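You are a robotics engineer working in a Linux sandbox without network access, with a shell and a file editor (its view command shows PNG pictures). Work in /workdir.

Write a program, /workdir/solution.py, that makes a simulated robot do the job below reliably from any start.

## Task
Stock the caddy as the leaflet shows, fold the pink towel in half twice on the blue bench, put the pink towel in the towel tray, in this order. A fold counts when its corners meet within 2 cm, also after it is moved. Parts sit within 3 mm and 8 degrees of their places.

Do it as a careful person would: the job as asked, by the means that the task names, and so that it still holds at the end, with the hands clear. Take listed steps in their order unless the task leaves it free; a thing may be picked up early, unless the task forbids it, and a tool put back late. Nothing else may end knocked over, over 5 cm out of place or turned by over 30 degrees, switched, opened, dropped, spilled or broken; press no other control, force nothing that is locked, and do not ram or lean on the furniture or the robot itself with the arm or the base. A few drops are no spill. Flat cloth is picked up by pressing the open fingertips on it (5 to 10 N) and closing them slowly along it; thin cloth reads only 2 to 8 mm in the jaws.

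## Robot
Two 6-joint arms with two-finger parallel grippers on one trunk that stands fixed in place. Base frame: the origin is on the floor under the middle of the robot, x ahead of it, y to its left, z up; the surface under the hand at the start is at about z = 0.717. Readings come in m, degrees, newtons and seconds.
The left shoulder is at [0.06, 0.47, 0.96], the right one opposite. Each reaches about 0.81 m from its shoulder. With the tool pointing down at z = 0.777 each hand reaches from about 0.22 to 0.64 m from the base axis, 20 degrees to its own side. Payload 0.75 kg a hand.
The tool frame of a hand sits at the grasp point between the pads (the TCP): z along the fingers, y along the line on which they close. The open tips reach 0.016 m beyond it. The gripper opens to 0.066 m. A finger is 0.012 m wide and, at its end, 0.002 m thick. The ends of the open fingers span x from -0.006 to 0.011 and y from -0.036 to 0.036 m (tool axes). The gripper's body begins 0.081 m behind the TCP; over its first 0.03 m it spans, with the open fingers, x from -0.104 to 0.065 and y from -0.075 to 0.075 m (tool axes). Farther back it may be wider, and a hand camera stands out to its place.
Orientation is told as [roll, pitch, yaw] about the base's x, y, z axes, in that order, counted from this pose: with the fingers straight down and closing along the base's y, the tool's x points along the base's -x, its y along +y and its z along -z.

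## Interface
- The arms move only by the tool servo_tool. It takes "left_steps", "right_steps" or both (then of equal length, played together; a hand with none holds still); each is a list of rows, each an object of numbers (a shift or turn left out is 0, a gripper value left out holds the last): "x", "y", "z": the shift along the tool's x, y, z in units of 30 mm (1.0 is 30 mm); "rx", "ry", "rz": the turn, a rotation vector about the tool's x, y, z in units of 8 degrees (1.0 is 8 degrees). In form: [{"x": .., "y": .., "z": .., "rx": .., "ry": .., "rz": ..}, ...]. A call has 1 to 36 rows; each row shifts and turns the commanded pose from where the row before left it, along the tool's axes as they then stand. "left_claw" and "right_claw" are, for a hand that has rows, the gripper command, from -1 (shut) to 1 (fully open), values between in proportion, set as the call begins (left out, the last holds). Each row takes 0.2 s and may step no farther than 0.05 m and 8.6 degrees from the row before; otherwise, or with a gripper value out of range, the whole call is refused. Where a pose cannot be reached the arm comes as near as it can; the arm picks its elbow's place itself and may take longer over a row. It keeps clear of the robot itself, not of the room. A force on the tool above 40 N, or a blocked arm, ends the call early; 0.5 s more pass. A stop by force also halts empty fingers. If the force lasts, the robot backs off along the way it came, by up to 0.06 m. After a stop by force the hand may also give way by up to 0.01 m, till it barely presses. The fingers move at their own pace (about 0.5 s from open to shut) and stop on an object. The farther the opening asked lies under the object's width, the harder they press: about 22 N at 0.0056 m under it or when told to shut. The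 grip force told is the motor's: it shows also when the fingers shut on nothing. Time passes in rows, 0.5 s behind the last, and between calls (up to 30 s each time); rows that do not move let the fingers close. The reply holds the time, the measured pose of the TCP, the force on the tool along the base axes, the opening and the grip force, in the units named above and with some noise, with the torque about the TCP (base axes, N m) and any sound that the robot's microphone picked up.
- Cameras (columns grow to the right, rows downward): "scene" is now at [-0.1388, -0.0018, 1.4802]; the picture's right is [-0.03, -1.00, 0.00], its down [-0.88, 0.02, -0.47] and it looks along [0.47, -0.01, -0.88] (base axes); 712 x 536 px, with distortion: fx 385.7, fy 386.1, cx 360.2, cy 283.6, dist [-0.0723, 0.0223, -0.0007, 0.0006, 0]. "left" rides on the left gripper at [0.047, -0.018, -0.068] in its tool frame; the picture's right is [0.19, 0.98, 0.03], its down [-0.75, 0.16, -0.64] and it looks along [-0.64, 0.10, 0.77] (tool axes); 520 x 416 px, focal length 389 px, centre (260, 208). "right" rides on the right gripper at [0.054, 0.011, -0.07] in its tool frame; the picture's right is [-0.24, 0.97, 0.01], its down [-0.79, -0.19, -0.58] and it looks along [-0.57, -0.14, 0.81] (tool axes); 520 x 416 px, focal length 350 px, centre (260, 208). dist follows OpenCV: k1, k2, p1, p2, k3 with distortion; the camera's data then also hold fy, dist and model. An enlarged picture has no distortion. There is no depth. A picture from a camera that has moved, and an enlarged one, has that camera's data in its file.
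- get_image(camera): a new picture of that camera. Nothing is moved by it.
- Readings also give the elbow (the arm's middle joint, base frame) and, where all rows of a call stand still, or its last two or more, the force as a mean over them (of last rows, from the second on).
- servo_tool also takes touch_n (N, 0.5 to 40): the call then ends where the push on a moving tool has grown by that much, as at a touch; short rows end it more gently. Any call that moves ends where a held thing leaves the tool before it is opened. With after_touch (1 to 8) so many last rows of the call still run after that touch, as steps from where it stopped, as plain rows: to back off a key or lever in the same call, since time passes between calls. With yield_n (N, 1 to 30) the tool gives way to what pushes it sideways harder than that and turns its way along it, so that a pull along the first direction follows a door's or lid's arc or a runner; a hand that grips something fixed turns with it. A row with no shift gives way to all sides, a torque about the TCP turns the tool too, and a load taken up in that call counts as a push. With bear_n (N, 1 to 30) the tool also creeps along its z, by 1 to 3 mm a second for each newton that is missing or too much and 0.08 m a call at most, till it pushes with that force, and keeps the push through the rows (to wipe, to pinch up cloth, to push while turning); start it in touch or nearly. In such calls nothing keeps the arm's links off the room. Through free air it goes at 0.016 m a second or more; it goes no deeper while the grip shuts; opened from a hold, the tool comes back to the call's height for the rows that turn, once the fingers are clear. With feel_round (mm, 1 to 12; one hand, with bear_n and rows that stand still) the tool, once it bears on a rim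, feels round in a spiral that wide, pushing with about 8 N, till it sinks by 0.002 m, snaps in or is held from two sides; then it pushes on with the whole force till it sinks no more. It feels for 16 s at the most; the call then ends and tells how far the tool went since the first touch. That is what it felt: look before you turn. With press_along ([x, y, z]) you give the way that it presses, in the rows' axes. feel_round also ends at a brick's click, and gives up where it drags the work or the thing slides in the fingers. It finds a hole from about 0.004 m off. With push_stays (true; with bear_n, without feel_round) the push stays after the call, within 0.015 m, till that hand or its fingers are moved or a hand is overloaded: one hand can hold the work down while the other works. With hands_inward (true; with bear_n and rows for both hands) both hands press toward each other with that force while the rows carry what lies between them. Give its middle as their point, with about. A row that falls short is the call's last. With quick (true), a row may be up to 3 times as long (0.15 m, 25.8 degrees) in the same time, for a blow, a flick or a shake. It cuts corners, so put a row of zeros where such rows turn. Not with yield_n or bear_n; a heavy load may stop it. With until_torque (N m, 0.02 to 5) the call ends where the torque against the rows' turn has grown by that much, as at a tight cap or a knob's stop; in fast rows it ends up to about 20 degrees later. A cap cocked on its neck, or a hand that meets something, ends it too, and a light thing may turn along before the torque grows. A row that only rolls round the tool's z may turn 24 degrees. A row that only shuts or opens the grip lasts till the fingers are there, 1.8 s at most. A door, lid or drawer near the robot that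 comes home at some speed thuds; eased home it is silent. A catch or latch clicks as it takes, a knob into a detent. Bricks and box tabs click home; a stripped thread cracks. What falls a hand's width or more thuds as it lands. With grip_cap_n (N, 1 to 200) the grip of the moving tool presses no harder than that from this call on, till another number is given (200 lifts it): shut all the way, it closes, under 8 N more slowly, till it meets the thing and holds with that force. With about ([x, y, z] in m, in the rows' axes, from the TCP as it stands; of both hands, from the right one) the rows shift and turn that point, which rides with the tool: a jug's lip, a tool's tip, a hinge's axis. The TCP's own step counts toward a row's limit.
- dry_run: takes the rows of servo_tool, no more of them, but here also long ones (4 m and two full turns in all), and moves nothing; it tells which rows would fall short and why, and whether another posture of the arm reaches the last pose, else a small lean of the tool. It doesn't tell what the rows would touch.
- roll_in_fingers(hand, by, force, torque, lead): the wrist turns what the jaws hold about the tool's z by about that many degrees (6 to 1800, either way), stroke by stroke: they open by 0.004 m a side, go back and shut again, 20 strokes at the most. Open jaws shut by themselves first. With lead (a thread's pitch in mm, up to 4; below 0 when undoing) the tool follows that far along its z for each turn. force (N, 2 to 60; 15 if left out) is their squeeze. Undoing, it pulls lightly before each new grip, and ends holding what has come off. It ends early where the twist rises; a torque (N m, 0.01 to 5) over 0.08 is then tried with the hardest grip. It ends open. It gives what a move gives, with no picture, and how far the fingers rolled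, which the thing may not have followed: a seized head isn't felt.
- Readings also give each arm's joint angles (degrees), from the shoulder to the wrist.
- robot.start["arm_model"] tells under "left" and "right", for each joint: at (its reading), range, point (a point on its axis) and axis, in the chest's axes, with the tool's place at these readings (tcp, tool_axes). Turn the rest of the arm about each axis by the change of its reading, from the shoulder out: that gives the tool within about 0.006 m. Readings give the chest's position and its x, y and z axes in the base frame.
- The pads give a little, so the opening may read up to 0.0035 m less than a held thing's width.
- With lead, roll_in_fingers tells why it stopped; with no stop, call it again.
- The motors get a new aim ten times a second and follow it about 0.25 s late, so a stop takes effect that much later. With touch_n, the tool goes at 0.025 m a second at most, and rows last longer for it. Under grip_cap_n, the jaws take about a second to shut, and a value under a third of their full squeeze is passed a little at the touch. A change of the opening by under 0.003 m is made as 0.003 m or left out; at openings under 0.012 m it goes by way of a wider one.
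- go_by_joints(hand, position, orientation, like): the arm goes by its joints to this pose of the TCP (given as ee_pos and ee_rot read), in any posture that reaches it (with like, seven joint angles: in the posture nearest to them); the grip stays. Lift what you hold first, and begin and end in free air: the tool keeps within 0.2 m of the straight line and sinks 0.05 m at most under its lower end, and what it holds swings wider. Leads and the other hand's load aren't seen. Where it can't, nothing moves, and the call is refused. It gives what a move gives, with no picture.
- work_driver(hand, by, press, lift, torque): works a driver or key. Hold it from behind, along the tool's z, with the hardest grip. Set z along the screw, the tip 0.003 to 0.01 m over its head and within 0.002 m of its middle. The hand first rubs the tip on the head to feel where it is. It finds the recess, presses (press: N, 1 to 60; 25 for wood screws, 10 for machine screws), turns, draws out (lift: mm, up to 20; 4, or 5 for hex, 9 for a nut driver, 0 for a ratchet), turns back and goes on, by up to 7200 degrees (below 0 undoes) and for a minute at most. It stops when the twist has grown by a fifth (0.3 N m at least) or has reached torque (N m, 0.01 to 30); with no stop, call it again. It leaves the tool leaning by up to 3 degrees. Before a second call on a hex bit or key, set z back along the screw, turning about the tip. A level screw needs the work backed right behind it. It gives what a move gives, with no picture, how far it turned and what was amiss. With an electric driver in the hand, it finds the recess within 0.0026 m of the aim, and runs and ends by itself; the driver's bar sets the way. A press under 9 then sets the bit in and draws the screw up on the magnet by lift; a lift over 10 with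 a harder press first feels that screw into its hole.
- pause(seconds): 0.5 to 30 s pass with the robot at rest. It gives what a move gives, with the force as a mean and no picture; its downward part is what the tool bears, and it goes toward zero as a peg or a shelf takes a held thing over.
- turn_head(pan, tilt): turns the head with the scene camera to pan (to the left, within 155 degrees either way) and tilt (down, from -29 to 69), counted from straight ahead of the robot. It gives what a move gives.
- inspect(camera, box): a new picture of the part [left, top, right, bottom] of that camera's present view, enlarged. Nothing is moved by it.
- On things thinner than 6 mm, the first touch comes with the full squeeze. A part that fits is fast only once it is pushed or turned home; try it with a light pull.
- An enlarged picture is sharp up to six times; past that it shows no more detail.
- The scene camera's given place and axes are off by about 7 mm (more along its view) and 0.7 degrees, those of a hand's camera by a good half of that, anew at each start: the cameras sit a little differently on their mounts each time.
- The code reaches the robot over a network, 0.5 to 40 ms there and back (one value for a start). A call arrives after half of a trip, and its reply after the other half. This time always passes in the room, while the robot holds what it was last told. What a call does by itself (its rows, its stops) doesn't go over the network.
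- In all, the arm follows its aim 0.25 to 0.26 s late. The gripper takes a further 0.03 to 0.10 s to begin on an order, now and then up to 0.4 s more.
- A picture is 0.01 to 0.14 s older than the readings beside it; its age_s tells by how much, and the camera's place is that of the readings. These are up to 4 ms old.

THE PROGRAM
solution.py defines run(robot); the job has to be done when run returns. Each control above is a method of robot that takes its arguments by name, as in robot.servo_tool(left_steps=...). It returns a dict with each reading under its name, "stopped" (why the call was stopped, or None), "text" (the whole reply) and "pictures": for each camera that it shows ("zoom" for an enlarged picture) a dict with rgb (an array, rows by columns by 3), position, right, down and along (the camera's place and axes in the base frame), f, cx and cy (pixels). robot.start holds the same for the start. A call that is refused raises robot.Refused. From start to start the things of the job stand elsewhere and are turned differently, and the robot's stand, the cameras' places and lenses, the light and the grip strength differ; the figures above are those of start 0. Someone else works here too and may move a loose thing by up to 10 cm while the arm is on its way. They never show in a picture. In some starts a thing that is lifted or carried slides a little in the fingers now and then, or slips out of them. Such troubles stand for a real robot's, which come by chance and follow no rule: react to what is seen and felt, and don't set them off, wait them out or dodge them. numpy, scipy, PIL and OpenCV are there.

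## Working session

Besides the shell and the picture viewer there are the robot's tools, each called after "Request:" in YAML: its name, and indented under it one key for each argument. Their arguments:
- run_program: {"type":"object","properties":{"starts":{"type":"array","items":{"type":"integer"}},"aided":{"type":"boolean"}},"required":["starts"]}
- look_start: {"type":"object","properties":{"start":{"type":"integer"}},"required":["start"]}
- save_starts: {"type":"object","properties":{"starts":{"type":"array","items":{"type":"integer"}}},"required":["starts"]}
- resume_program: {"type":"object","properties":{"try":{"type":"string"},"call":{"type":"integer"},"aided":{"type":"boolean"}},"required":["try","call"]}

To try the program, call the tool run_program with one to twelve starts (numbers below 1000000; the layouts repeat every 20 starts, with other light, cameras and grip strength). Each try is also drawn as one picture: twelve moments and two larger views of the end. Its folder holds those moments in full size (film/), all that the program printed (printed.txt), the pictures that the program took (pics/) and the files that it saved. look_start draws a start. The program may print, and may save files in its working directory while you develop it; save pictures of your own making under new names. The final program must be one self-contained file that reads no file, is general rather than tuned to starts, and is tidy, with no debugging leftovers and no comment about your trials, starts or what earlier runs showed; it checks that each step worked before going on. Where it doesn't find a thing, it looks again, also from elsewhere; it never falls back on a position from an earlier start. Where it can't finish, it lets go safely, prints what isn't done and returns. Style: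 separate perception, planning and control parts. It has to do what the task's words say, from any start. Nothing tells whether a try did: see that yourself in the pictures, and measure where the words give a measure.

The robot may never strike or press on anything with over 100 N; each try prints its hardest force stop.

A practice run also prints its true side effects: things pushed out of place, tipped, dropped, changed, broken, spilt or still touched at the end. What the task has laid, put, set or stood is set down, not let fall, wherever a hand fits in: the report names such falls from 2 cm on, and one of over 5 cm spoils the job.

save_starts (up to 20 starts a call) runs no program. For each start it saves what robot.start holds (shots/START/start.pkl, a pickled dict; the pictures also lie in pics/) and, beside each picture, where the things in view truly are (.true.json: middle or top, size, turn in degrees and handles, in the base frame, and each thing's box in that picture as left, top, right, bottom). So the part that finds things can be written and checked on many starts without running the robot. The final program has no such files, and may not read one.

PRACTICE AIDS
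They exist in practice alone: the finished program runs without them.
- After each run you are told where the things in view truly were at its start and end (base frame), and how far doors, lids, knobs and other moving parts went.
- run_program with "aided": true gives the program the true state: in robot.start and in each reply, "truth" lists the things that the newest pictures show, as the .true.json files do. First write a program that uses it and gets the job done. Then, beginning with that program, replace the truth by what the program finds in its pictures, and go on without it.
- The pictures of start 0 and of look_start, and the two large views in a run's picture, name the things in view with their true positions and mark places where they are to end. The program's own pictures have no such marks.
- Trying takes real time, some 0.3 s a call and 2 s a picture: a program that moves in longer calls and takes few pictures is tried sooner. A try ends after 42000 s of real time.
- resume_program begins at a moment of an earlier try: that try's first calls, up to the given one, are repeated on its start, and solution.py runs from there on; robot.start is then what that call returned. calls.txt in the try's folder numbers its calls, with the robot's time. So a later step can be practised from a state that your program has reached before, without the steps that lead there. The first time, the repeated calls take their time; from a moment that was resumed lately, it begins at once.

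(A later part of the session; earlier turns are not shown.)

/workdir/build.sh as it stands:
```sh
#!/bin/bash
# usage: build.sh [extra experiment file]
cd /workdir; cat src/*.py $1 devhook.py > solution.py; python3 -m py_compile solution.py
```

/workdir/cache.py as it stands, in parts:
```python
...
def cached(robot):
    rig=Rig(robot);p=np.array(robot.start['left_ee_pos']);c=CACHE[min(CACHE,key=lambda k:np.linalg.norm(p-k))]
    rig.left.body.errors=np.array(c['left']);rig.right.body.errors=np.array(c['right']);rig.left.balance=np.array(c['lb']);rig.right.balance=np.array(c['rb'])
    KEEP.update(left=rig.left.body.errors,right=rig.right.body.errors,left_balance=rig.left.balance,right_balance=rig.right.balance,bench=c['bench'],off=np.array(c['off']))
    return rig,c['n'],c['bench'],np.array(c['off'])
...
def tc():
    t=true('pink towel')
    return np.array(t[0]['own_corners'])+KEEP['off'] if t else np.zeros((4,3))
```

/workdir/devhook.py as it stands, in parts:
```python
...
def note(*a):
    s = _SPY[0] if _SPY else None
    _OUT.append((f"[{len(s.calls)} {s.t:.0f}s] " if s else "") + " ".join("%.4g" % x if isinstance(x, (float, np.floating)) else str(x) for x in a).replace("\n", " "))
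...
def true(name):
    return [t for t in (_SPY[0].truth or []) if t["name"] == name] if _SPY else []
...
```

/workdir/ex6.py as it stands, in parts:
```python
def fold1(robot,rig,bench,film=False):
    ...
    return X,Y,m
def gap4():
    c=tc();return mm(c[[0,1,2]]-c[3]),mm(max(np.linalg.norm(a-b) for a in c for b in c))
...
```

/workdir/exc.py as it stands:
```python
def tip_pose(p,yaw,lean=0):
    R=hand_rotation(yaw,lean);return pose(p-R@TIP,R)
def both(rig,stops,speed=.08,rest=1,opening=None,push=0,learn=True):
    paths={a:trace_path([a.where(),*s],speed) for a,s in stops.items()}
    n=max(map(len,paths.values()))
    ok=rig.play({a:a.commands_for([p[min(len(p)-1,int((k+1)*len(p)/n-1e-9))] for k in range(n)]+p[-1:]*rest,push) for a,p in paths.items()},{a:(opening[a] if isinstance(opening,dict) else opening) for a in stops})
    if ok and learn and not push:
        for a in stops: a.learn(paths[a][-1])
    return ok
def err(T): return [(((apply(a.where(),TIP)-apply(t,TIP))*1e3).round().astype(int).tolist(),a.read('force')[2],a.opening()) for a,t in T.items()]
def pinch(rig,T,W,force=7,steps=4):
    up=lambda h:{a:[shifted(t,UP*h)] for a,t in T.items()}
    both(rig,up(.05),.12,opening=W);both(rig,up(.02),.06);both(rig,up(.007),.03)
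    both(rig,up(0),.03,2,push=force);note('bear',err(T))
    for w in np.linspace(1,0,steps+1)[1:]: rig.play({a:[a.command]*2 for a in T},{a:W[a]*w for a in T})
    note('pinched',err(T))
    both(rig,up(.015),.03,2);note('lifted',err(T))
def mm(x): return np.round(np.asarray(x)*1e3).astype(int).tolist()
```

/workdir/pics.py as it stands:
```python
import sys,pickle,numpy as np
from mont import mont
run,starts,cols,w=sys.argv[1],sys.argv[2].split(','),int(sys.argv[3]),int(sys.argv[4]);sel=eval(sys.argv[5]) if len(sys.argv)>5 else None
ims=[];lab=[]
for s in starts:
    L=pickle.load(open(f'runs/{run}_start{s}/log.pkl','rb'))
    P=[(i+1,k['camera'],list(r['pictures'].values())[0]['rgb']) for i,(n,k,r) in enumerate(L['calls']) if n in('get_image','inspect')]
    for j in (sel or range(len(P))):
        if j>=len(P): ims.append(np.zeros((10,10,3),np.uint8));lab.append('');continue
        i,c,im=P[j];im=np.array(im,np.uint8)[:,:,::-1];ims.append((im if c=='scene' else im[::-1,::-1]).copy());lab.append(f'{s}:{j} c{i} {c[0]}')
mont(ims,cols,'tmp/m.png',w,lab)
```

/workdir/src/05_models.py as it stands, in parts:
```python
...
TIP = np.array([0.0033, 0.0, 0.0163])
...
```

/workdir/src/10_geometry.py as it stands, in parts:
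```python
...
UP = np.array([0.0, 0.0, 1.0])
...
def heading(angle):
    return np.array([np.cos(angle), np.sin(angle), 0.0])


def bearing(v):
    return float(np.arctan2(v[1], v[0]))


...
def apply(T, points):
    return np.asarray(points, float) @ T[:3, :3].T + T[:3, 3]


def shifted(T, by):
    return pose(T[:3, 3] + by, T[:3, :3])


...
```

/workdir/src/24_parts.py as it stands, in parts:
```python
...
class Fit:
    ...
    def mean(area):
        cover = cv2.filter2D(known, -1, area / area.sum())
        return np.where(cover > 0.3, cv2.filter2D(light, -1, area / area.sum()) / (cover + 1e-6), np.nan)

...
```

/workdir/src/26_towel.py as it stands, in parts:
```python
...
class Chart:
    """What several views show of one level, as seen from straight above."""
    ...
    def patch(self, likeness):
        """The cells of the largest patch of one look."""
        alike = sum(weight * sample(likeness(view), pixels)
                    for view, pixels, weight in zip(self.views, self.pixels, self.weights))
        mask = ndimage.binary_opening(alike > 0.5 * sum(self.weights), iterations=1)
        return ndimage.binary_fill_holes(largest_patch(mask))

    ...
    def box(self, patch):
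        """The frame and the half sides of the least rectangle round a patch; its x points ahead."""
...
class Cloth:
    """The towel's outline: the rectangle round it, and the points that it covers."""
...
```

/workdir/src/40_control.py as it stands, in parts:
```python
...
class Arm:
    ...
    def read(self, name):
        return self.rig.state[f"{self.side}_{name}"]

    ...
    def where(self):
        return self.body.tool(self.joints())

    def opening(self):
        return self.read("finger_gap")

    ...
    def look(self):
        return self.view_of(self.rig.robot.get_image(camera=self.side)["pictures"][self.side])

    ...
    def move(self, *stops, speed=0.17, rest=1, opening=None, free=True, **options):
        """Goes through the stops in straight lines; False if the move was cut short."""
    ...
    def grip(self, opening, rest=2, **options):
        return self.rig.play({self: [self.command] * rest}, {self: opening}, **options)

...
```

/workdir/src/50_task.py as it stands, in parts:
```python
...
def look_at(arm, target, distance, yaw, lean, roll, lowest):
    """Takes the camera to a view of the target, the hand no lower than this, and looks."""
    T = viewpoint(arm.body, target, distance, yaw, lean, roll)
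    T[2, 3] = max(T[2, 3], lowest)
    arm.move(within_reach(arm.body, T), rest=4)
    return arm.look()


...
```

```bash
cd /workdir && cat src/24_parts.py src/50_task.py
```

```text
# ======================================================================
# Perception: the parts
# ======================================================================

@dataclass(eq=False)
class Part:
    """A part; its frame lies in the middle of its foot."""
    kind: Kind
    scale: float
    frame: np.ndarray
    seated: bool = False

    @property
    def foot(self):
        return self.frame[:3, 3]

    @property
    def height(self):
        return self.kind.profile[-1][0] * self.scale / 1000

    @property
    def heart(self):
        """The point on its axis that the edges seen from above fix best."""
        return apply(self.frame, UP * 0.75 * self.height)

    def width(self, hand):
        """The part's width along a hand's closing line."""
        across = np.abs(hand[:3, 1] @ self.frame[:3, :2]).argmax()
        return 2 * (self.kind.radius + self.kind.core[across]) * self.scale / 1000

    def at(self, frame):
        return replace(self, frame=frame)

    def hoops(self):
        """Points round the part at each height of its profile, in its own frame."""
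        core, outward = cross_section(self.kind.core)
        return np.array([core + radius * outward + height * UP
                         for height, radius, _ in self.kind.profile]) * self.scale / 1000

    def hull(self):
        return apply(self.frame, self.hoops()).reshape(-1, 3)

    def distance_to(self, points):
        """How far points are from the part's bounding prism; negative inside it."""
        local = apply(inverse(self.frame), points) * 1000 / self.scale
        beside = np.linalg.norm(np.maximum(np.abs(local[..., :2]) - self.kind.core, 0), axis=-1)
        half = self.kind.profile[-1][0] / 2
        beyond = np.abs(local[..., 2] - half) - half
        return np.maximum(beside - self.kind.radius, beyond) * self.scale / 1000


@dataclass
class Fit:
    """A part as fitted to pictures: how many edge points were sought and how many agree."""
    part: Part
    agreeing: int
    sought: int

    @property
    def share(self):
        return self.agreeing / (self.sought + 15)


def without(things, thing):
    return [other for other in things if other is not thing]


@lru_cache(None)
def cross_section(half_sides):
    """Points round a core rectangle, or a core point, and the way outward from each."""
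    if not any(half_sides):
        return np.zeros((60, 3)), circle(60)
    corners = np.array([[1, -1, 0], [1, 1, 0], [-1, 1, 0], [-1, -1, 0]]) * [*half_sides, 0]
    core, angles = [], []
    for side in range(4):
        end = corners[(side + 1) % 4]
        core += [*np.linspace(corners[side], end, 8 if side % 2 else 14), end, end, end]
        angles += [side] * (8 if side % 2 else 14) + [side + 0.25, side + 0.5, side + 0.75]
    return np.array(core), np.array([heading(a * np.pi / 2) for a in angles])


@lru_cache(None)
def paint_axis(colour):
    """The direction in RGB along which a colour stands out."""
    if colour == "white":
        return unit(np.ones(3))
    pure = cv2.cvtColor(np.float32([[[HUES[colour][0], 1, 1]]]), cv2.COLOR_HSV2RGB)[0, 0]
    return unit(pure - pure.mean())


def likeness(hsv, colour):
    """From zero to one: how much a pixel looks like a part of this colour."""
    if colour == "white":
        return np.clip((0.3 - hsv[..., 1]) / 0.1, 0, 1) * np.clip(hsv[..., 2] / 0.15 - 1, 0, 1)
    least = 0.4 if colour == "blue" else 0.2
    return (hue_match(hsv, HUES[colour][0], 1.2 * HUES[colour][1])
            * np.clip((hsv[..., 1] - least) / 0.2, 0, 1) * (hsv[..., 2] > 0.08))


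def expected_edges(part, view):
    """Points and tangents (part frame) where the part's colour would end, seen from this view."""
    hoops = part.hoops()
    outward = cross_section(part.kind.core)[1]
    around = np.cross(UP, outward)
    eye = apply(inverse(part.frame), view.camera[:3, 3])
    normals = [-UP + 0 * outward, *np.cross(around, np.diff(hoops, axis=0)), UP + 0 * outward]
    faces = [((eye - hoop) * normal).sum(1) > 0 for hoop, normal in zip([*hoops, hoops[-1]], normals)]
    shows = [look for _, _, look in part.kind.profile] + [PAINT]
    painted = [face & (look == PAINT) for face, look in zip(faces, shows)]
    points, tangents = [], []
    for level, hoop in enumerate(hoops):
        ends = painted[level] != painted[level + 1]
        points.append(hoop[ends])
        tangents.append(around[ends])
        if level and shows[level] == PAINT:
            for n in np.flatnonzero(faces[level] != np.roll(faces[level], 1)):
                rise = hoop[n] - hoops[level - 1, n]
                count = int(rise[2] / 0.0025)
                points.append(hoop[n] - rise * (np.arange(count)[:, None] + 0.5) / max(count, 1))
                tangents.append(np.tile(unit(rise), (count, 1)))
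    return np.concatenate(points), np.concatenate(tangents)


def sketch(part, view, others):
    """What each pixel should show: the part's paint, something else, or nothing certain."""
    drawing = np.full(view.clear.shape, LABEL, np.uint8)
    hoops = apply(part.frame, part.hoops())
    eye = view.camera[:3, 3]
    levels = sorted(range(1, len(hoops)),
                    key=lambda n: -np.linalg.norm(hoops[n - 1:n + 1].mean((0, 1)) - eye))
    nearer = [o for o in others if flat_distance(o.foot, eye) < flat_distance(part.foot, eye)]
    for other in others:
        view.paint(drawing, other.hull(), GLASS)
    if part.seated:
        core, outward = cross_section(part.kind.core)
        ring = (core + (part.kind.radius + 6) * outward) / 1000 + UP * HOLE_DEPTH
        view.paint(drawing, apply(part.frame, ring * part.scale), GLASS)
    for level in levels:
        view.paint(drawing, hoops[level - 1:level + 1].reshape(-1, 3), part.kind.profile[level][2])
    for other in nearer:
        view.paint(drawing, other.hull(), GLASS)
    drawing[view.clear == 0] = GLASS
    return drawing


def pick(image, pixels):
    """The nearest pixels of an image; outside it, those of its border."""
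    u, v = np.moveaxis(np.round(np.clip(pixels, 0, np.subtract(image.shape[1::-1], 1))), -1, 0)
    return image[v.astype(int), u.astype(int)]


def visible_edges(part, view, others):
    """The expected edges that nothing hides, with normals that point away from the paint."""
    points, tangents = expected_edges(part, view)
    pixels, normals = view.across(apply(part.frame, points), tangents @ part.frame[:3, :3].T)
    drawing = sketch(part, view, others)
    behind, ahead = pick(drawing, pixels - 3 * normals), pick(drawing, pixels + 3 * normals)
    normals = np.where((ahead == PAINT)[:, None], -normals, normals)
    seen = (behind + ahead == PAINT + LABEL) & (points[:, 2] >= part.seated * HOLE_DEPTH * part.scale)
    edges = [(points[seen], pixels[seen], normals[seen])]
    if part.kind.bore:
        points = circle(60) * part.kind.bore * part.scale / 1000 + UP * part.height
        pixels, normals = view.across(apply(part.frame, points),
                                      np.cross(circle(60), UP) @ part.frame[:3, :3].T)
        seen = (pick(drawing, pixels + 3 * normals) == PAINT) & (pick(drawing, pixels) == PAINT)
        edges.append((points[seen], pixels[seen], normals[seen]))
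    return [np.concatenate(column) for column in zip(*edges)]


def trace_part(part, view, others, span):
    """Edge points (part frame) found within span metres, their pixels and normals, and how
    many were looked for."""
    points, pixels, normals = visible_edges(part, view, others)
    if not len(points):
        return points, pixels, normals, 0
    reach = 1.5 + span * view.focal / np.linalg.norm(part.foot - view.camera[:3, 3])
    steps = np.arange(-reach - 6, reach + 3, 0.5)
    rgb = sample(view.rgb, pixels[:, None] + normals[:, None] * steps[:, None])
    slope = -ndimage.gaussian_filter1d(rgb, 2, axis=1, order=1)
    fading = slope @ paint_axis(part.kind.colour)
    change = np.linalg.norm(slope, axis=2) + 1e-6
    strength = np.hypot(fading, 0.6 * change) * np.clip(0.3 + 5 * fading / change, 0, 1)
    alike = likeness(to_hsv(rgb), part.kind.colour)
    inside = np.roll(ndimage.maximum_filter1d(alike, 11, axis=1), 7, axis=1)
    at = (strength * inside * np.exp(-0.5 * (steps / reach) ** 2))[:, 12:-6].argmax(1) + 12
    rows = np.arange(len(at))
    good = ((strength[rows, at] > 1.0) & (inside[rows, at] > 0.3)
            & (strength[rows, at] >= np.maximum(strength[rows, at - 2], strength[rows, at + 2])))
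    pixels = pixels + normals * (steps[0] + 0.5 * summit(strength, at))[:, None]
    return points[good], pixels[good], normals[good], len(points)


def fit_part(part, views, freedom, others=(), spans=(0.005, 0.002, 0.001)):
    """Moves a part (freedom: the likely shift and turn along its own axes) onto its edges."""
    freedom, start, z = np.asarray(freedom, float), part.frame, np.zeros(6)
    middle = pose(UP * part.height * 0.75)

    def frame_for(z):
        return start @ middle @ twist(z * freedom) @ inverse(middle)

    for span in spans:
        traces = [trace_part(part, view, others, span) for view in views]

        def misses(z):
            return np.concatenate([
                ((view.project(apply(frame_for(z), points)) - pixels) * normals).sum(1)
                / (0.3 + 0.15 * span * view.focal / np.linalg.norm(start[:3, 3] - view.camera[:3, 3]))
                for view, (points, pixels, normals, _) in zip(views, traces)])

        z = least_squares(lambda z: np.r_[softened(misses(z), 1.5), 3 * z], z, xtol=1e-3, ftol=1e-4).x
        part = part.at(frame_for(z))
    return Fit(part, int(np.sum(np.abs(misses(z)) < 2.5)), sum(trace[3] for trace in traces))


def standing_freedom(kind):
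    return [0.01, 0.01, 0.001, 0, 0, 0.3 if any(kind.core) else 0]


def fit_held_part(held, view, others):
    """Where a part sits in the fingers now (tool frame); it may have slid or swung in them."""
    freedom = [0.004, 0.004, 0.004, 0.06, 0.06, 0.05 * any(held.kind.core)]
    fits = []
    for ahead, down, swing in product((0, 0.006, -0.006), (0, 0.008), (0, 0.2, -0.2)):
        slid = pose(TIP + [ahead, 0, down], turn([0, swing, 0])) @ pose(-TIP)
        fits.append(fit_part(held.at(view.tool @ slid @ held.frame), [view], freedom, others,
                             (0.004, 0.002, 0.001, 0.001)))
        if fits[-1].share > 0.6:
            break
    best = max(fits, key=lambda fit: fit.share + 0.05 * (fit is fits[0]))
    return replace(best, part=held.at(inverse(view.tool) @ best.part.frame))


def track_caddy(view, caddy, seated, others):
    """The caddy, moved a little onto the rings in this view; None if it is no longer there."""
    free = cv2.erode(view.beside([*seated, *others]), np.ones((15, 15), np.uint8))
    rings = np.array([[x, y, 0] + radius * circle(40) for _, x, y, radius in RINGS])
    sought = np.sum(sample(free, view.project(caddy.point(rings))) > 0.99)
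    points, pixels, normals = trace_rings(view, inverse(caddy.frame) @ view.camera, caddy.scale, 4)
    seen = pick(free, pixels) > 0

    def frame_for(z):
        return caddy.frame @ pose([0.002 * z[0], 0.002 * z[1], 0], turn(UP * 0.003 * z[2]))

    def misses(z):
        return ((view.project(apply(frame_for(z), points)) - pixels) * normals).sum(1)[seen]

    z = least_squares(lambda z: np.r_[softened(misses(z), 1.5), 4 * z], np.zeros(3)).x
    on_rings = np.sum(np.abs(misses(z)) < 2)
    fits = [fit_part(part, [view], [0.002, 0.002, 0, 0, 0, 0], [*without(seated, part), *others], (0.002,))
            for part in seated]
    agreeing, sought = on_rings + sum(f.agreeing for f in fits), sought + sum(f.sought for f in fits)
    note("caddy", on_rings, agreeing, sought, z * [2, 2, .17])
    if agreeing < 0.35 * (sought - 20):
        return None
    return Caddy(frame_for(z), caddy.scale) if on_rings >= 30 else caddy


def round_top_candidates(kind, scale, views, grid, cell):
    """Frames of the likeliest upright places of a round part; the grid lies at its top's height."""
    pixels = [view.project(grid) for view in views]
    weights = sum(sample(view.clear, p) for view, p in zip(views, pixels))
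    alike = sum(sample(likeness(view.hsv, kind.colour) * view.hsv[..., 1] * view.clear, p)
                for view, p in zip(views, pixels)) / np.maximum(weights, 1.5)
    radius = kind.profile[-2][1] * scale / 1000
    steps = np.arange(-20, 21) * cell
    distance = np.hypot(*np.meshgrid(steps, steps))
    disc, around = 1.0 * (distance < radius), 1.0 * (abs(distance - radius - 0.005) < 0.004)
    score = cv2.filter2D(alike ** 2, -1, disc / disc.sum() - around / around.sum())
    return [pose(grid[p]) for p in peaks(score, 9, 0.01, kind.count + 2)]


def white_top_candidates(kind, scale, views, grid, cell, others):
    """The same for the white box, whose top is lighter than what lies on each of its sides."""
    layers = []
    for view in views:
        pixels = view.project(grid)
        light = np.log(sample(view.rgb.min(2), pixels) + 20)
        layers.append(np.ma.masked_where(sample(view.beside(others), pixels) < 0.99, light))
    light = np.ma.stack(layers).min(0)
    known = np.float32(~np.ma.getmaskarray(light))
    light = np.float32(light.filled(0))
    half = (np.array(kind.core) + kind.profile[-1][1]) * scale / 1000
    steps = np.arange(-16, 17) * cell
    offsets = np.stack([*np.meshgrid(steps, steps, indexing="ij"), np.zeros((33, 33))], -1)

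    def mean(area):
        cover = cv2.filter2D(known, -1, area / area.sum())
        return np.where(cover > 0.3, cv2.filter2D(light, -1, area / area.sum()) / (cover + 1e-6), np.nan)

    angles, scores = np.radians(np.arange(0, 180, 10)), []
    for angle in angles:
        local = (offsets @ turn(UP * angle))[..., :2]
        within = np.abs(local) < half
        sides = [mean(within[..., 1 - axis] & (abs(sign * local[..., axis] - half[axis] - 0.005) < 0.003))
                 for axis, sign in product((0, 1), (-1, 1))]
        ends = [mean(within.all(-1) & (sign * local[..., 1] > 0)) for sign in (-1, 1)]
        steps_up = np.clip(np.minimum(*ends) - np.array(sides), -0.1, 0.25)
        scores.append(np.nan_to_num(steps_up).mean(0) + np.nan_to_num(np.fmin.reduce(steps_up)))
    best = np.argmax(scores, 0)
    return [pose(grid[p], turn(UP * angles[best[p]])) for p in peaks(np.max(scores, 0), 9, 0.02, 4)]


def find_parts(views, caddy, wanted, known=()):
    """The wanted kinds of parts (a kind may be listed twice) that stand on the board."""
    parts, cell = [], 0.002
    for kind in sorted(set(wanted), key=lambda k: (k.colour == "white", -k.profile[-1][0])):
        height = kind.profile[-1][0] * caddy.scale / 1000
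        centre = caddy.frame @ pose([-0.16, 0.0, caddy.board_height + height - caddy.top])
        grid = plane_grid(pose(centre[:3, 3]), 0.26, 0.26, cell)
        others = [*known, *parts]
        if kind.colour == "white":
            tops = white_top_candidates(kind, caddy.scale, views, grid, cell, others)
        else:
            tops = round_top_candidates(kind, caddy.scale, views, grid, cell)
        fits = [fit_part(Part(kind, caddy.scale, shifted(top, -UP * height)), views,
                         standing_freedom(kind), others) for top in tops]
        missing = wanted.count(kind)
        note('  cand', kind.name, [(f.agreeing, f.sought) for f in fits])
        for fit in sorted(fits, key=lambda fit: -fit.share):
            if (missing and fit.share > 0.5 and fit.agreeing > 70
                    and all(flat_distance(fit.part.foot, o.foot) > 0.018 for o in [*known, *parts])):
                parts.append(fit.part)
                missing -= 1
    return parts


# ======================================================================
# The job
# ======================================================================

# Distance, yaw, lean and roll of the looks at the caddy that calibrate the left arm.
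CALIBRATION_LOOKS = ((0.40, 0, 10, 0), (0.30, -70, 0, 0), (0.27, -40, -18, 0), (0.30, 0, -8, -18),
                     (0.24, 0, 0, 0), (0.27, 80, -8, 0), (0.33, 35, 10, 10))
# The same for looks at the board, each after its target in the caddy's frame.
BOARD_LOOKS = ((-0.17, 0.0, 0.40, 0, -22, 0), (-0.22, 0.06, 0.33, 0, -25, 6),
               (-0.22, -0.06, 0.33, 0, -25, -6), (-0.14, 0.0, 0.34, -40, 0, 0))
PART_GRIP = 18
# Where a part is tried, relative to the middle of its hole.
ENTRY_TRIES = (*np.zeros((3, 3)), *(0.0018 * circle(4)), *(0.003 * circle(6)))


def look_at(arm, target, distance, yaw, lean, roll, lowest):
    """Takes the camera to a view of the target, the hand no lower than this, and looks."""
    T = viewpoint(arm.body, target, distance, yaw, lean, roll)
    T[2, 3] = max(T[2, 3], lowest)
    arm.move(within_reach(arm.body, T), rest=4)
    return arm.look()


def search_caddy(arm, view, height, scale=1.0):
    """A view that shows the caddy, this one or another, and the caddy as it is seen there."""
    lookouts = [pose([0.33, y, height + 0.3], hand_rotation(0.0, np.radians(lean)))
                for lean in (-5, -25) for y in (0.32, 0.2, 0.44, 0.0)]
    while True:
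        caddy = find_caddy(view, height, scale)
        if caddy:
            return view, caddy
        if not lookouts:
            raise Failure("the caddy was not found")
        arm.move(within_reach(arm.body, lookouts.pop(0)), rest=4)
        view = arm.look()


class Stocking:
    """Fills the caddy with one arm."""

    def __init__(self, arm):
        self.arm, self.body = arm, arm.body
        self.caddy, self.loose, self.filled = None, [], []

    def seated(self):
        return [self.caddy.part_in(hole) for hole in self.filled]

    def parts(self):
        return self.loose + self.seated()

    def clear_height(self):
        """Above the tops of all parts."""
        return self.caddy.board_height + 0.080 * self.caddy.scale + 0.014

    def measure(self):
        """Finds the caddy and the parts, and calibrates the arm on them."""
        arm, height = self.arm, TOLD_BENCH_HEIGHT + 0.03
        for farther in (0.0, 0.03, -0.02):
            view, caddy = search_caddy(arm, arm.look(), height)
            arm.balance = arm.balance * board_balance(view, caddy)
            middle = view.on_level(view.project(caddy.frame[:3, 3]), height)
            views = [look_at(arm, middle, distance + farther, *angles, height + 0.12)
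                     for distance, *angles in CALIBRATION_LOOKS]
            found = [(v, v.project(seen.point(RING_CENTRES)))
                     for v in (view, *views) if (seen := find_caddy(v, height))]
            if len(found) < 6:
                continue
            self.caddy, miss = calibrate_on_caddy(self.body, views, found, caddy)
            note("calib", len(found), miss, np.degrees(self.body.errors[:6]), self.body.errors[6:] * 1e3, self.caddy.scale, self.caddy.frame[:3, 3] * 1e3)
            if miss < 2.0:
                board_views = self.survey()
                self.caddy, miss = calibrate_on_caddy(self.body, views + board_views, found,
                                                      self.caddy, self.loose)
                note("calib", len(found), miss, np.degrees(self.body.errors[:6]), self.body.errors[6:] * 1e3, self.caddy.scale, self.caddy.frame[:3, 3] * 1e3)
                KEEP['left'] = self.body.errors; KEEP['caddy'] = (self.caddy.frame, self.caddy.scale); KEEP['left_balance'] = arm.balance
                return self.read_board(board_views)
            self.body.errors = np.zeros(12)
        raise Failure("the caddy could not be measured")

    def find_caddy_again(self):
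        """After somebody has moved it."""
        caddy = self.caddy
        for distance in (0.42, 0.28):
            view = look_at(self.arm, caddy.point([0.03, 0, 0]), distance, 0, -10, 0,
                           self.clear_height() + 0.09)
            view, seen = search_caddy(self.arm, view, caddy.top, caddy.scale)
            middle = view.on_level(view.project(seen.frame[:3, 3]), caddy.top)
            caddy = levelled(Caddy(pose(middle, seen.frame[:3, :3]), caddy.scale))
        self.caddy = caddy

    def survey(self):
        yaw = np.degrees(bearing(self.caddy.frame[:3, 0]))
        views = [look_at(self.arm, apply(self.caddy.frame, [x, y, 0]), distance, yaw + turned, *tilt,
                         self.clear_height() + 0.04)
                 for x, y, distance, turned, *tilt in BOARD_LOOKS]
        self.read_board(views)
        return views

    def read_board(self, views):
        wanted = [KINDS[hole[0]] for hole in HOLES if hole not in self.filled]
        self.loose = find_parts(views, self.caddy, wanted, self.seated())

    def over(self, T, below=0.0):
        """The pose lifted clear of the parts' tops; what is held hangs this far below the tips."""
        return shifted(T, UP * max(0.0, self.clear_height() + below - apply(T, TIP)[2]))

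    def run(self):
        self.measure()
        for step in LEAFLET_STEPS:
            setbacks = 0
            while holes := [h for h in HOLES if KINDS[h[0]] in step and h not in self.filled]:
                try:
                    self.transfer(*plan_step(self.body, self.caddy, holes, self.loose, self.seated())[1:])
                except Failure as failure:
                    note("FAIL", failure)
                    self.arm.grip(self.arm.opening() + 0.008)
                    self.arm.move(self.over(self.arm.where()), speed=0.08)
                    self.arm.grip(FULL_OPENING)
                    setbacks += 1
                    if setbacks > 3:
                        raise
                    self.survey()

    def transfer(self, part, hole):
        if part is None:
            raise Failure("a part was not found")
        self.loose.remove(part)
        part, grasp = self.approach(part, hole)
        held = self.take(part, grasp)
        held = self.carry(held, grasp, hole)
        held = self.enter(held, grasp, hole)
        self.set_down(held, grasp, hole)
        self.check_seat(hole)
        self.filled.append(hole)

    def approach(self, part, hole):
        """Looks at the part from close by, and plans the grasp on what is seen."""
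        grasp = plan_grasp(self.body, part, self.caddy.seat(hole), self.parts())
        hover = self.over(drawn_back(hand_on(part, grasp.take_yaw, grasp.lean)))
        self.arm.move(hover, rest=3, opening=FULL_OPENING)
        fit = fit_part(part, [self.arm.look()], standing_freedom(part.kind), self.parts())
        note(part.kind.name, np.degrees([grasp.take_yaw, grasp.set_yaw, grasp.lean]).round(), "hover", fit.agreeing, fit.sought, (fit.part.foot - part.foot) * 1e3)
        if fit.share < 0.4:
            raise Failure(f"the {part.kind.name} is not where it was")
        return fit.part, plan_grasp(self.body, fit.part, self.caddy.seat(hole), self.parts())

    def take(self, part, grasp):
        arm, hand = self.arm, hand_on(part, grasp.take_yaw, grasp.lean)
        arm.move(self.over(hand), opening=opening_for(part, hand, TAKING_PLAY))
        over = part.foot[2] + part.height + 0.005 - apply(hand, TIP)[2]
        arm.lower(hand, (over + 0.012, over, 0.007, 0.0))
        note("at grasp", np.array(arm.miss(hand, TIP)) * 1e3)
        arm.grip(0.0, rest=4, grip_cap_n=PART_GRIP)
        return self.see_in_hand(part.at(inverse(arm.where()) @ part.frame), arm.look())

    def check_hold(self, held):
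        if not -0.005 < self.arm.opening() - held.width(np.eye(4)) < 0.003:
            raise Failure(f"the {held.kind.name} is not in the hand")

    def see_in_hand(self, held, view):
        self.check_hold(held)
        fit = fit_held_part(held, view, self.parts())
        new = fit.part
        note("in hand", fit.agreeing, fit.sought, "heart", (new.heart - held.heart) * 1e3, "foot", (new.foot - held.foot) * 1e3, "tilt", np.degrees((view.tool @ new.frame)[:2, 2]))
        return fit.part if fit.share > 0.3 else held

    def hand_for(self, held, grasp, hole):
        """The hand's pose with the held part seated in its hole."""
        seat = self.caddy.seat(hole)
        turned = grasp.set_yaw - yaw_of(seat @ inverse(held.frame))
        if any(held.kind.core):
            turned -= wrap(turned, np.pi)
        return seat @ pose(np.zeros(3), turn(UP * turned)) @ inverse(held.frame)

    def carry(self, held, grasp, hole):
        arm, below = self.arm, np.linalg.norm(held.foot - TIP)
        arm.move(self.over(arm.where(), below), speed=0.06, rest=0)
        for _ in range(3):
            self.check_hold(held)
            arm.move(self.over(drawn_back(self.hand_for(held, grasp, hole)), below), rest=3)
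            view = arm.look()
            held = self.see_in_hand(held, view)
            caddy = track_caddy(view, self.caddy, self.seated(),
                                [held.at(view.tool @ held.frame), *self.loose])
            if caddy:
                self.caddy = caddy
                arm.move(self.over(self.hand_for(held, grasp, hole), below))
                return held
            self.find_caddy_again()
        raise Failure("the caddy is not where it was seen")

    def enter(self, held, grasp, hole):
        """Brings the part's foot into the mouth of its hole; on the rim, lifts and tries again."""
        arm, depth = self.arm, HOLE_DEPTH * self.caddy.scale
        arm.lower(self.hand_for(held, grasp, hole), depth + np.array([0.035, 0.016]))
        for aside in ENTRY_TRIES:
            held = self.see_in_hand(held, arm.look())
            rim = shifted(self.hand_for(held, grasp, hole), aside + UP * depth)
            arm.lower(rim, (0.004,))
            for _ in range(3):
                self.check_hold(held)
                short = arm.press(shifted(rim, -0.007 * UP), held.foot)
                note("entering", (apply(arm.where(), held.foot) - apply(rim, held.foot)) * 1e3, arm.read("force"))
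                if short < 0.003:
                    break
            held = self.see_in_hand(held, arm.look())
            if apply(arm.where(), held.foot)[2] < self.caddy.top - 0.004:
                return held
            arm.move(shifted(arm.where(), 0.014 * UP), speed=0.05)
        raise Failure(f"the {held.kind.name} does not go into its hole")

    def set_down(self, held, grasp, hole):
        arm, home = self.arm, self.hand_for(held, grasp, hole)
        for _ in range(4):
            short = arm.press(shifted(home, -0.002 * UP), held.foot)
            note("home", (apply(arm.where(), held.foot) - apply(home, held.foot)) * 1e3, arm.read("force"))
            if short < 0.004:
                break
        arm.grip(opening_for(held, np.eye(4), RELEASE_PLAY), rest=3)
        arm.move(shifted(home, UP * 0.012), speed=0.04)
        arm.move(self.over(home), speed=0.08)

    def check_seat(self, hole):
        self.arm.move(drawn_back(self.arm.where()), rest=4, opening=FULL_OPENING)
        part = self.caddy.part_in(hole)
        fit = fit_part(part, [self.arm.look()], [0.004, 0.004, 0.003, 0, 0, 0], self.parts())
        note("seated", fit.agreeing, fit.sought, (fit.part.foot - part.foot) * 1e3)
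```

```bash
cd /workdir && cat ex2.py dev.py mont.py; ls runs | tail -30; nproc
```

```text
def run(robot):
    rig=Rig(robot)
    rig.right.move(parking_pose(rig.right.body))
    Stocking(rig.left).run()
import json,pickle,numpy as np,cv2
from scipy.spatial.transform import Rotation as Rot
from mont import mont
np.set_printoptions(precision=4,suppress=True,linewidth=200)
def start(i): return pickle.load(open(f'/workdir/shots/{i}/start.pkl','rb'))
def truth(i):
    T={}
    for c in ('scene','left','right'):
        for t in json.load(open(f'/workdir/shots/{i}/pics/000_{c}.true.json'))['things']:
            t.pop('box',None)
            if t not in T.get(t['name'],[]): T.setdefault(t['name'],[]).append(t)
    return T
def rmat(rpy): return Rot.from_euler('xyz',rpy,degrees=True).as_matrix()@np.diag([-1.,1,-1])
def proj(p,X):
    R=np.array([p['right'],p['down'],p['along']]);c=(np.asarray(X)-p['position'])@R.T
    x,y=c[...,0]/c[...,2],c[...,1]/c[...,2]
    if 'dist' in p:
        k1,k2,p1,p2,k3=p['dist'];r=x*x+y*y;g=1+k1*r+k2*r*r+k3*r**3
        x,y=x*g+2*p1*x*y+p2*(r+2*x*x),y*g+p1*(r+2*y*y)+2*p2*x*y
    return np.stack([p['f']*x+p['cx'],p.get('fy',p['f'])*y+p['cy']],-1)
import sys,cv2,numpy as np
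def mont(ims,cols,out,w=None,labels=None):
    ims=[cv2.imread(i) if isinstance(i,str) else i for i in ims]
    if w: ims=[cv2.resize(i,(w,int(i.shape[0]*w/i.shape[1])),interpolation=cv2.INTER_AREA) for i in ims]
    H=max(i.shape[0] for i in ims);W=max(i.shape[1] for i in ims)
    rows=-(-len(ims)//cols);M=np.zeros((rows*H,cols*W,3),np.uint8)
    for k,i in enumerate(ims):
        y,x=k//cols*H,k%cols*W
        M[y:y+i.shape[0],x:x+i.shape[1]]=i
        if labels: cv2.putText(M,labels[k],(x+3,y+14),0,0.5,(0,255,255),1)
    cv2.imwrite(out,M)
if __name__=='__main__':
    f=sys.argv[4:]
    mont(f,int(sys.argv[2]),sys.argv[1],int(sys.argv[3]) or None,[x.split('/')[-1][:-4] for x in f])
009_start0
009_start18
010_start0
010_start18
011_start0
011_start16
011_start18
012_start1
012_start13
012_start18
012_start2
012_start4
012_start5
012_start6
012_start7
013_start0
013_start13
013_start14
013_start16
013_start19
013_start2
014_start0
014_start14
014_start16
015_start0
015_start14
015_start16
016_start0
016_start14
016_start16
2
```

View /workdir/start0/pics/000_scene.png

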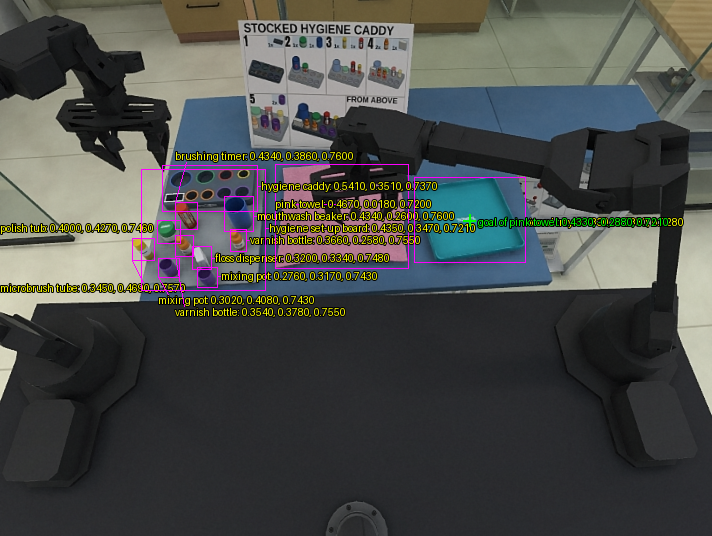

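```bash
cd /workdir && python3 - <<'E'
s=open('ex6.py').read()
open('exf1.py','w').write(s[:s.index('def gap4')])
E
cat > ex7.py <<'E'
def gap4(X=None):
    c=tc();d=c[[0,1,2]]-c[3]
    if X is not None: d=d@np.array([X,np.cross(UP,X),UP]).T
    return mm(d),'xy',mm(max(np.linalg.norm((a-b)[:2]) for a in c for b in c)),'3d',mm(max(np.linalg.norm(a-b) for a in c for b in c))
def outline(R,q,bench,h):
    v=[look_at(R,q,.3,y,-25,0,bench+.1) for y in (0,70)]
    ch=Chart(v,bench+h);pt=ch.patch(pinkness);cl=Cloth(*ch.box(pt),ch.grid[pt]);note('outline',mm(cl.half*2),mm(cl.middle));return cl
def lay(rig,t,yaw,s,bench):
    R=rig.right;Y=heading(yaw+np.pi/2);t=np.array([t[0],t[1],bench])
    for a,h in ((-.08,.18),(-.07,.145),(-.03,.105),(.01,.06),(.04,.028)): both(rig,{R:[tip_pose(t+s*a*Y+UP*h,yaw)]},.06,1);note(a,h,gap4(heading(yaw)),R.opening())
    rig.left.look()
    R.grip(.05,4);R.move(shifted(R.where(),UP*.1),speed=.06,opening=.066);rig.left.look()
    note('LAID',gap4(heading(yaw)),true('pink towel')[0]['lies_open'],true('pink towel')[0]['top_z']-bench)
def run(robot):
    rig,n,bench,off=cached(robot);L,R=rig.left,rig.right
    X,Y,m=fold1(robot,rig,bench);yaw=bearing(X);s=-1
    c=tc();p=c.mean(0)-{0:.075,14:.06,16:.075}[n]*X;p[2]=bench+.006;T=tip_pose(p,yaw)
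    look_at(L,p+UP*.05,.36,-80,15,0,bench+.14)
    R.move(shifted(T,UP*.09));pinch(rig,{R:T},{R:.066},force={0:7,14:7,16:10}[n]);L.look()
    both(rig,{R:[shifted(T,UP*.17)]},.06,3);L.look();note('up',gap4(X),R.opening(),mm(tc()-apply(R.where(),TIP)))
    t=p.copy();t[0]=max(t[0],.42)
    lay(rig,t,yaw,s,bench)
    for inset in (.02,.01):
        cl=outline(R,t,bench,.012);X,Y=cl.frame[:3,0],cl.frame[:3,1];yaw=bearing(X)
        p=cl.middle+s*Y*(cl.half[1]-inset);p[2]=bench+.008;T=tip_pose(p,yaw)
        R.move(shifted(T,UP*.09));pinch(rig,{R:T},{R:.066});L.look()
        both(rig,{R:[shifted(T,-s*.04*Y+UP*.07),shifted(T,-s*.06*Y+UP*.17)]},.06,3);L.look();note('up',gap4(X),R.opening(),mm(tc()-apply(R.where(),TIP)))
        lay(rig,t,yaw,s,bench)
    outline(R,t,bench,.012)
E
./build.sh "cache.py exc.py exf1.py ex7.py"
```

```text
(no output)
```

Request:
run_program:
  starts: [0,14,16]
  aided: true

```text
start 0: the program ran to its end; ended at 167 s after 99 calls; force stops 0; side effects: none; picture: runs/017_start0/film.png
truly, at the start (base frame, m): mouthwash beaker middle [0.434, 0.26, 0.76], turned -88.0 degrees; polish tub middle [0.4, 0.427, 0.746], turned 99.0 degrees; brushing timer middle [0.434, 0.386, 0.76], turned 143.0 degrees; microbrush tube middle [0.345, 0.469, 0.757], turned -87.0 degrees; mixing pot middle [0.302, 0.408, 0.743], turned -8.0 degrees; mixing pot middle [0.276, 0.317, 0.743], turned 96.0 degrees; varnish bottle middle [0.354, 0.378, 0.755], turned -130.0 degrees; varnish bottle middle [0.366, 0.258, 0.755], turned -88.0 degrees; floss dispenser middle [0.32, 0.334, 0.748], turned 26.0 degrees; pink towel middle [0.467, 0.018, 0.72], its own corners [[0.307, 0.171, 0.72], [0.315, -0.131, 0.721], [0.619, -0.129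, 0.72], [0.611, 0.174, 0.72]], 100% lying open; blue bench top [0.592, 0.018, 0.717], turned -88.0 degrees; towel tray top [0.433, -0.288, 0.721], turned -81.0 degrees; hygiene set-up board middle [0.435, 0.347, 0.721], turned -88.0 degrees; hygiene caddy middle [0.541, 0.351, 0.737], turned -88.0 degrees; towel tray middle [0.433, -0.288, 0.728], turned -81.0 degrees
truly, at the end (base frame, m): mouthwash beaker middle [0.434, 0.26, 0.76], turned -88.0 degrees; polish tub middle [0.4, 0.427, 0.746], turned 99.0 degrees; brushing timer middle [0.434, 0.386, 0.76], turned 143.0 degrees; microbrush tube middle [0.345, 0.469, 0.757], turned -87.0 degrees; mixing pot middle [0.302, 0.408, 0.743], turned -8.0 degrees; mixing pot middle [0.276, 0.317, 0.743], turned 96.0 degrees; varnish bottle middle [0.354, 0.378, 0.755], turned -130.0 degrees; varnish bottle middle [0.366, 0.258, 0.755], turned -88.0 degrees; floss dispenser middle [0.32, 0.334, 0.748], turned 26.0 degrees; pink towel middle [0.378, 0.009, 0.738], its own corners [[0.431, 0.048, 0.72], [0.409, -0.005, 0.734], [0.428, 0.039, 0.725], [0.411, 0.089, 0.73]], 23% lying open; towel tray top [0.433, -0.288, 0.721], turned -81.0 degrees; towel tray middle [0.433, -0.288, 0.728], turned -81.0 degrees; hygiene set-up board middle [0.435, 0.347, 0.721], turned -88.0 degrees; hygiene caddy middle [0.541, 0.351, 0.737], turned -88.0 degrees

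start 14: the program ran to its end; ended at 168 s after 99 calls; force stops 0; side effects: none; picture: runs/017_start14/film.png
truly, at the start (base frame, m): mouthwash beaker middle [0.45, 0.255, 0.766], turned -83.0 degrees; polish tub middle [0.443, 0.421, 0.75], turned -3.0 degrees; brushing timer middle [0.421, 0.363, 0.765], turned 175.0 degrees; microbrush tube middle [0.369, 0.429, 0.762], turned 104.0 degrees; mixing pot middle [0.297, 0.424, 0.747], turned 100.0 degrees; mixing pot middle [0.335, 0.224, 0.747], turned 64.0 degrees; varnish bottle middle [0.344, 0.329, 0.76], turned 165.0 degrees; varnish bottle middle [0.377, 0.246, 0.76], turned -83.0 degrees; floss dispenser middle [0.288, 0.287, 0.752], turned 54.0 degrees; pink towel middle [0.505, 0.011, 0.722], its own corners [[0.332, 0.15, 0.722], [0.366, -0.151, 0.723], [0.668, -0.124, 0.722], [0.635, 0.177, 0.722]], 100% lying open; blue bench top [0.629, 0.02, 0.719], turned -83.0 degrees; towel tray top [0.567, -0.314, 0.723], turned -80.0 degrees; hygiene set-up board middle [0.446, 0.336, 0.723], turned -83.0 degrees; hygiene caddy middle [0.561, 0.349, 0.74], turned -83.0 degrees; towel tray middle [0.567, -0.314, 0.728], turned -80.0 degrees
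truly, at the end (base frame, m): mouthwash beaker middle [0.45, 0.255, 0.766], turned -83.0 degrees; polish tub middle [0.443, 0.421, 0.75], turned -3.0 degrees; brushing timer middle [0.421, 0.363, 0.765], turned 175.0 degrees; microbrush tube middle [0.369, 0.429, 0.762], turned 104.0 degrees; mixing pot middle [0.297, 0.424, 0.747], turned 100.0 degrees; mixing pot middle [0.335, 0.224, 0.747], turned 64.0 degrees; varnish bottle middle [0.344, 0.329, 0.76], turned 165.0 degrees; varnish bottle middle [0.377, 0.246, 0.76], turned -83.0 degrees; floss dispenser middle [0.288, 0.287, 0.752], turned 54.0 degrees; pink towel middle [0.415, 0.016, 0.734], its own corners [[0.474, 0.103, 0.729], [0.489, -0.005, 0.727], [0.364, -0.101, 0.722], [0.472, 0.111, 0.722]], 32% lying open; blue bench top [0.629, 0.02, 0.719], turned -83.0 degrees; towel tray top [0.567, -0.314, 0.723], turned -80.0 degrees; hygiene set-up board middle [0.446, 0.336, 0.723], turned -83.0 degrees; hygiene caddy middle [0.561, 0.349, 0.74], turned -83.0 degrees; towel tray middle [0.567, -0.314, 0.728], turned -80.0 degrees

start 16: the program ran to its end; ended at 158 s after 99 calls; force stops 0; side effects: none; picture: runs/017_start16/film.png
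truly, at the start (base frame, m): mouthwash beaker middle [0.447, 0.243, 0.767], turned -92.0 degrees; polish tub middle [0.456, 0.429, 0.751], turned -87.0 degrees; brushing timer middle [0.401, 0.336, 0.765], turned 27.0 degrees; microbrush tube middle [0.4, 0.417, 0.762], turned -144.0 degrees; mixing pot middle [0.308, 0.429, 0.748], turned 29.0 degrees; mixing pot middle [0.318, 0.263, 0.748], turned -139.0 degrees; varnish bottle middle [0.354, 0.423, 0.76], turned -133.0 degrees; varnish bottle middle [0.356, 0.37, 0.76], turned 160.0 degrees; floss dispenser middle [0.303, 0.337, 0.753], turned 98.0 degrees; pink towel middle [0.463, -0.003, 0.725], its own corners [[0.314, 0.162, 0.725], [0.299, -0.14, 0.726], [0.602, -0.161, 0.725], [0.617, 0.141, 0.725]], 100% lying open; blue bench top [0.587, -0.013, 0.722], turned -92.0 degrees; towel tray top [0.434, -0.321, 0.726], turned -132.0 degrees; hygiene set-up board middle [0.456, 0.328, 0.726], turned -92.0 degrees; hygiene caddy middle [0.575, 0.323, 0.742], turned -92.0 degrees; towel tray middle [0.434, -0.321, 0.732], turned -132.0 degrees; caddy leaflet middle [0.743, -0.106, 0.862], turned -93.0 degrees
truly, at the end (base frame, m): mouthwash beaker middle [0.447, 0.243, 0.767], turned -92.0 degrees; polish tub middle [0.456, 0.429, 0.751], turned -87.0 degrees; brushing timer middle [0.401, 0.336, 0.765], turned 27.0 degrees; microbrush tube middle [0.4, 0.417, 0.762], turned -144.0 degrees; mixing pot middle [0.308, 0.429, 0.748], turned 29.0 degrees; mixing pot middle [0.318, 0.263, 0.748], turned -139.0 degrees; varnish bottle middle [0.354, 0.423, 0.76], turned -133.0 degrees; varnish bottle middle [0.356, 0.37, 0.76], turned 160.0 degrees; floss dispenser middle [0.303, 0.337, 0.753], turned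 98.0 degrees; pink towel middle [0.391, 0.025, 0.741], its own corners [[0.477, 0.024, 0.727], [0.374, -0.055, 0.739], [0.384, -0.033, 0.727], [0.454, 0.081, 0.725]], 30% lying open; blue bench top [0.587, -0.013, 0.722], turned -92.0 degrees; towel tray top [0.434, -0.321, 0.726], turned -132.0 degrees; hygiene set-up board middle [0.456, 0.328, 0.726], turned -92.0 degrees; towel tray middle [0.434, -0.321, 0.732], turned -132.0 degrees; hygiene caddy middle [0.575, 0.323, 0.742], turned -92.0 degrees; caddy leaflet middle [0.743, -0.106, 0.862], turned -93.0 degrees
```

```bash
cd /workdir && for s in 0 14 16; do echo == $s; sed -n 4,14p runs/017_start$s/out.txt | cut -c1-230; tail -1 runs/017_start$s/out.txt; done; python3 pics.py 017 0,14,16 6 300 "[3,4,5,6,7,9]"
```

```text
== 0
[18 32s] fold1 [[2, 6, -16], [4, -9, -12]] 0.53
[26 48s] bear [([-2, -3, -3], 10.2, 0.0659)]
[30 53s] pinched [([-2, 0, -2], 9.7, 0.0093)]
[31 55s] lifted [([1, 0, 14], -1.0, 0.0087)]
[34 59s] up ([[1, 13, 17], [-7, -50, -5], [2, -37, -34]], 'xy', 64, '3d', 71) 0.0088 [[71, 40, -101], [63, -23, -123], [72, -10, -152], [70, 27, -118]]
[35 61s] -0.08 0.18 ([[-1, 14, 17], [-9, -44, -6], [0, -30, -34]], 'xy', 59, '3d', 67) 0.0088
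[36 63s] -0.07 0.145 ([[0, 14, 17], [-10, -43, -8], [-5, -38, -18]], 'xy', 58, '3d', 63) 0.0088
[37 65s] -0.03 0.105 ([[8, -6, 8], [-8, -65, 1], [-3, -59, 0]], 'xy', 65, '3d', 65) 0.0087
[38 67s] 0.01 0.06 ([[9, -2, 10], [3, -69, 0], [9, -61, 0]], 'xy', 69, '3d', 69) 0.0087
[39 69s] 0.04 0.028 ([[10, -3, 11], [1, -68, 0], [9, -60, 0]], 'xy', 68, '3d', 68) 0.0087
[43 73s] LAID ([[10, -3, 10], [0, -68, 0], [8, -60, 0]], 'xy', 68, '3d', 68) 0.27 0.06845
[99 167s] wall 458.3 cpu 2.904
== 14
[18 33s] fold1 [[-1, 8, -6], [0, -11, -6]] 0.52
[24 47s] !! None {'right hand out of reach, approached as far as the arm can': 'row 4 (row 4: joint 2 at its end (1 is at the shoulder); short by 0.011 m and 1.0 degrees)'}
[25 48s] !! None {'right hand out of reach, approached as far as the arm can': 'row 3 (row 3: joint 2 at its end (1 is at the shoulder); short by 0.006 m and 1.0 degrees)'}
[26 49s] !! None {'right hand out of reach, approached as far as the arm can': 'row 1 (row 1: joint 2 at its end (1 is at the shoulder); short by 0.008 m and 1.0 degrees)'}
[26 49s] bear [([-2, -3, 8], 2.3, 0.0656)]
[30 63s] pinched [([-4, -6, 0], 3.2, 0.0008)]
[31 64s] lifted [([-3, -4, 9], 1.1, 0.0005)]
[34 68s] up ([[0, -8, 6], [13, -287, 6], [12, -298, 0]], 'xy', 298, '3d', 298) 0.0005 [[53, 160, -159], [90, -117, -159], [90, -128, -165], [52, 168, -165]]
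[35 71s] -0.08 0.18 ([[0, -8, 6], [13, -287, 6], [12, -298, 0]], 'xy', 298, '3d', 298) 0.0005
[36 73s] -0.07 0.145 ([[0, -8, 6], [13, -287, 6], [12, -298, 0]], 'xy', 298, '3d', 298) 0.0005
[37 75s] -0.03 0.105 ([[0, -8, 6], [13, -287, 6], [12, -298, 0]], 'xy', 298, '3d', 298) 0.0005
[99 168s] wall 373.5 cpu 2.785
== 16
[18 32s] fold1 [[-4, 6, -14], [-2, -5, -11]] 0.54
[26 48s] bear [([-1, -2, -2], 12.2, 0.0657)]
[29 53s] !! stopped in row 2 (right hand): the held thing left the tool; the commanded pose is now the measured one {}
[30 54s] pinched [([-1, 1, 0], 4.7, 0.01)]
[31 56s] lifted [([0, 2, 19], -3.0, 0.0089)]
[34 60s] up ([[-11, 19, 2], [-40, -50, -17], [-42, -37, -40]], 'xy', 75, '3d', 77) 0.0089 [[82, 40, -104], [49, -27, -123], [48, -14, -146], [92, 20, -106]]
[35 62s] -0.08 0.18 ([[-10, 19, 3], [-41, -52, -15], [-42, -39, -38]], 'xy', 77, '3d', 79) 0.0089
[36 64s] -0.07 0.145 ([[-8, 20, 4], [-41, -44, -18], [-44, -39, -34]], 'xy', 72, '3d', 79) 0.0089
[37 66s] -0.03 0.105 ([[0, 17, 8], [-49, -49, 4], [-53, -51, 0]], 'xy', 86, '3d', 86) 0.0089
[38 68s] 0.01 0.06 ([[6, 4, 6], [-43, -78, 7], [-50, -83, 1]], 'xy', 104, '3d', 104) 0.0089
[39 69s] 0.04 0.028 ([[6, 4, 5], [-50, -71, 1], [-58, -73, 0]], 'xy', 100, '3d', 101) 0.0087
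[99 158s] wall 468.5 cpu 2.871
```

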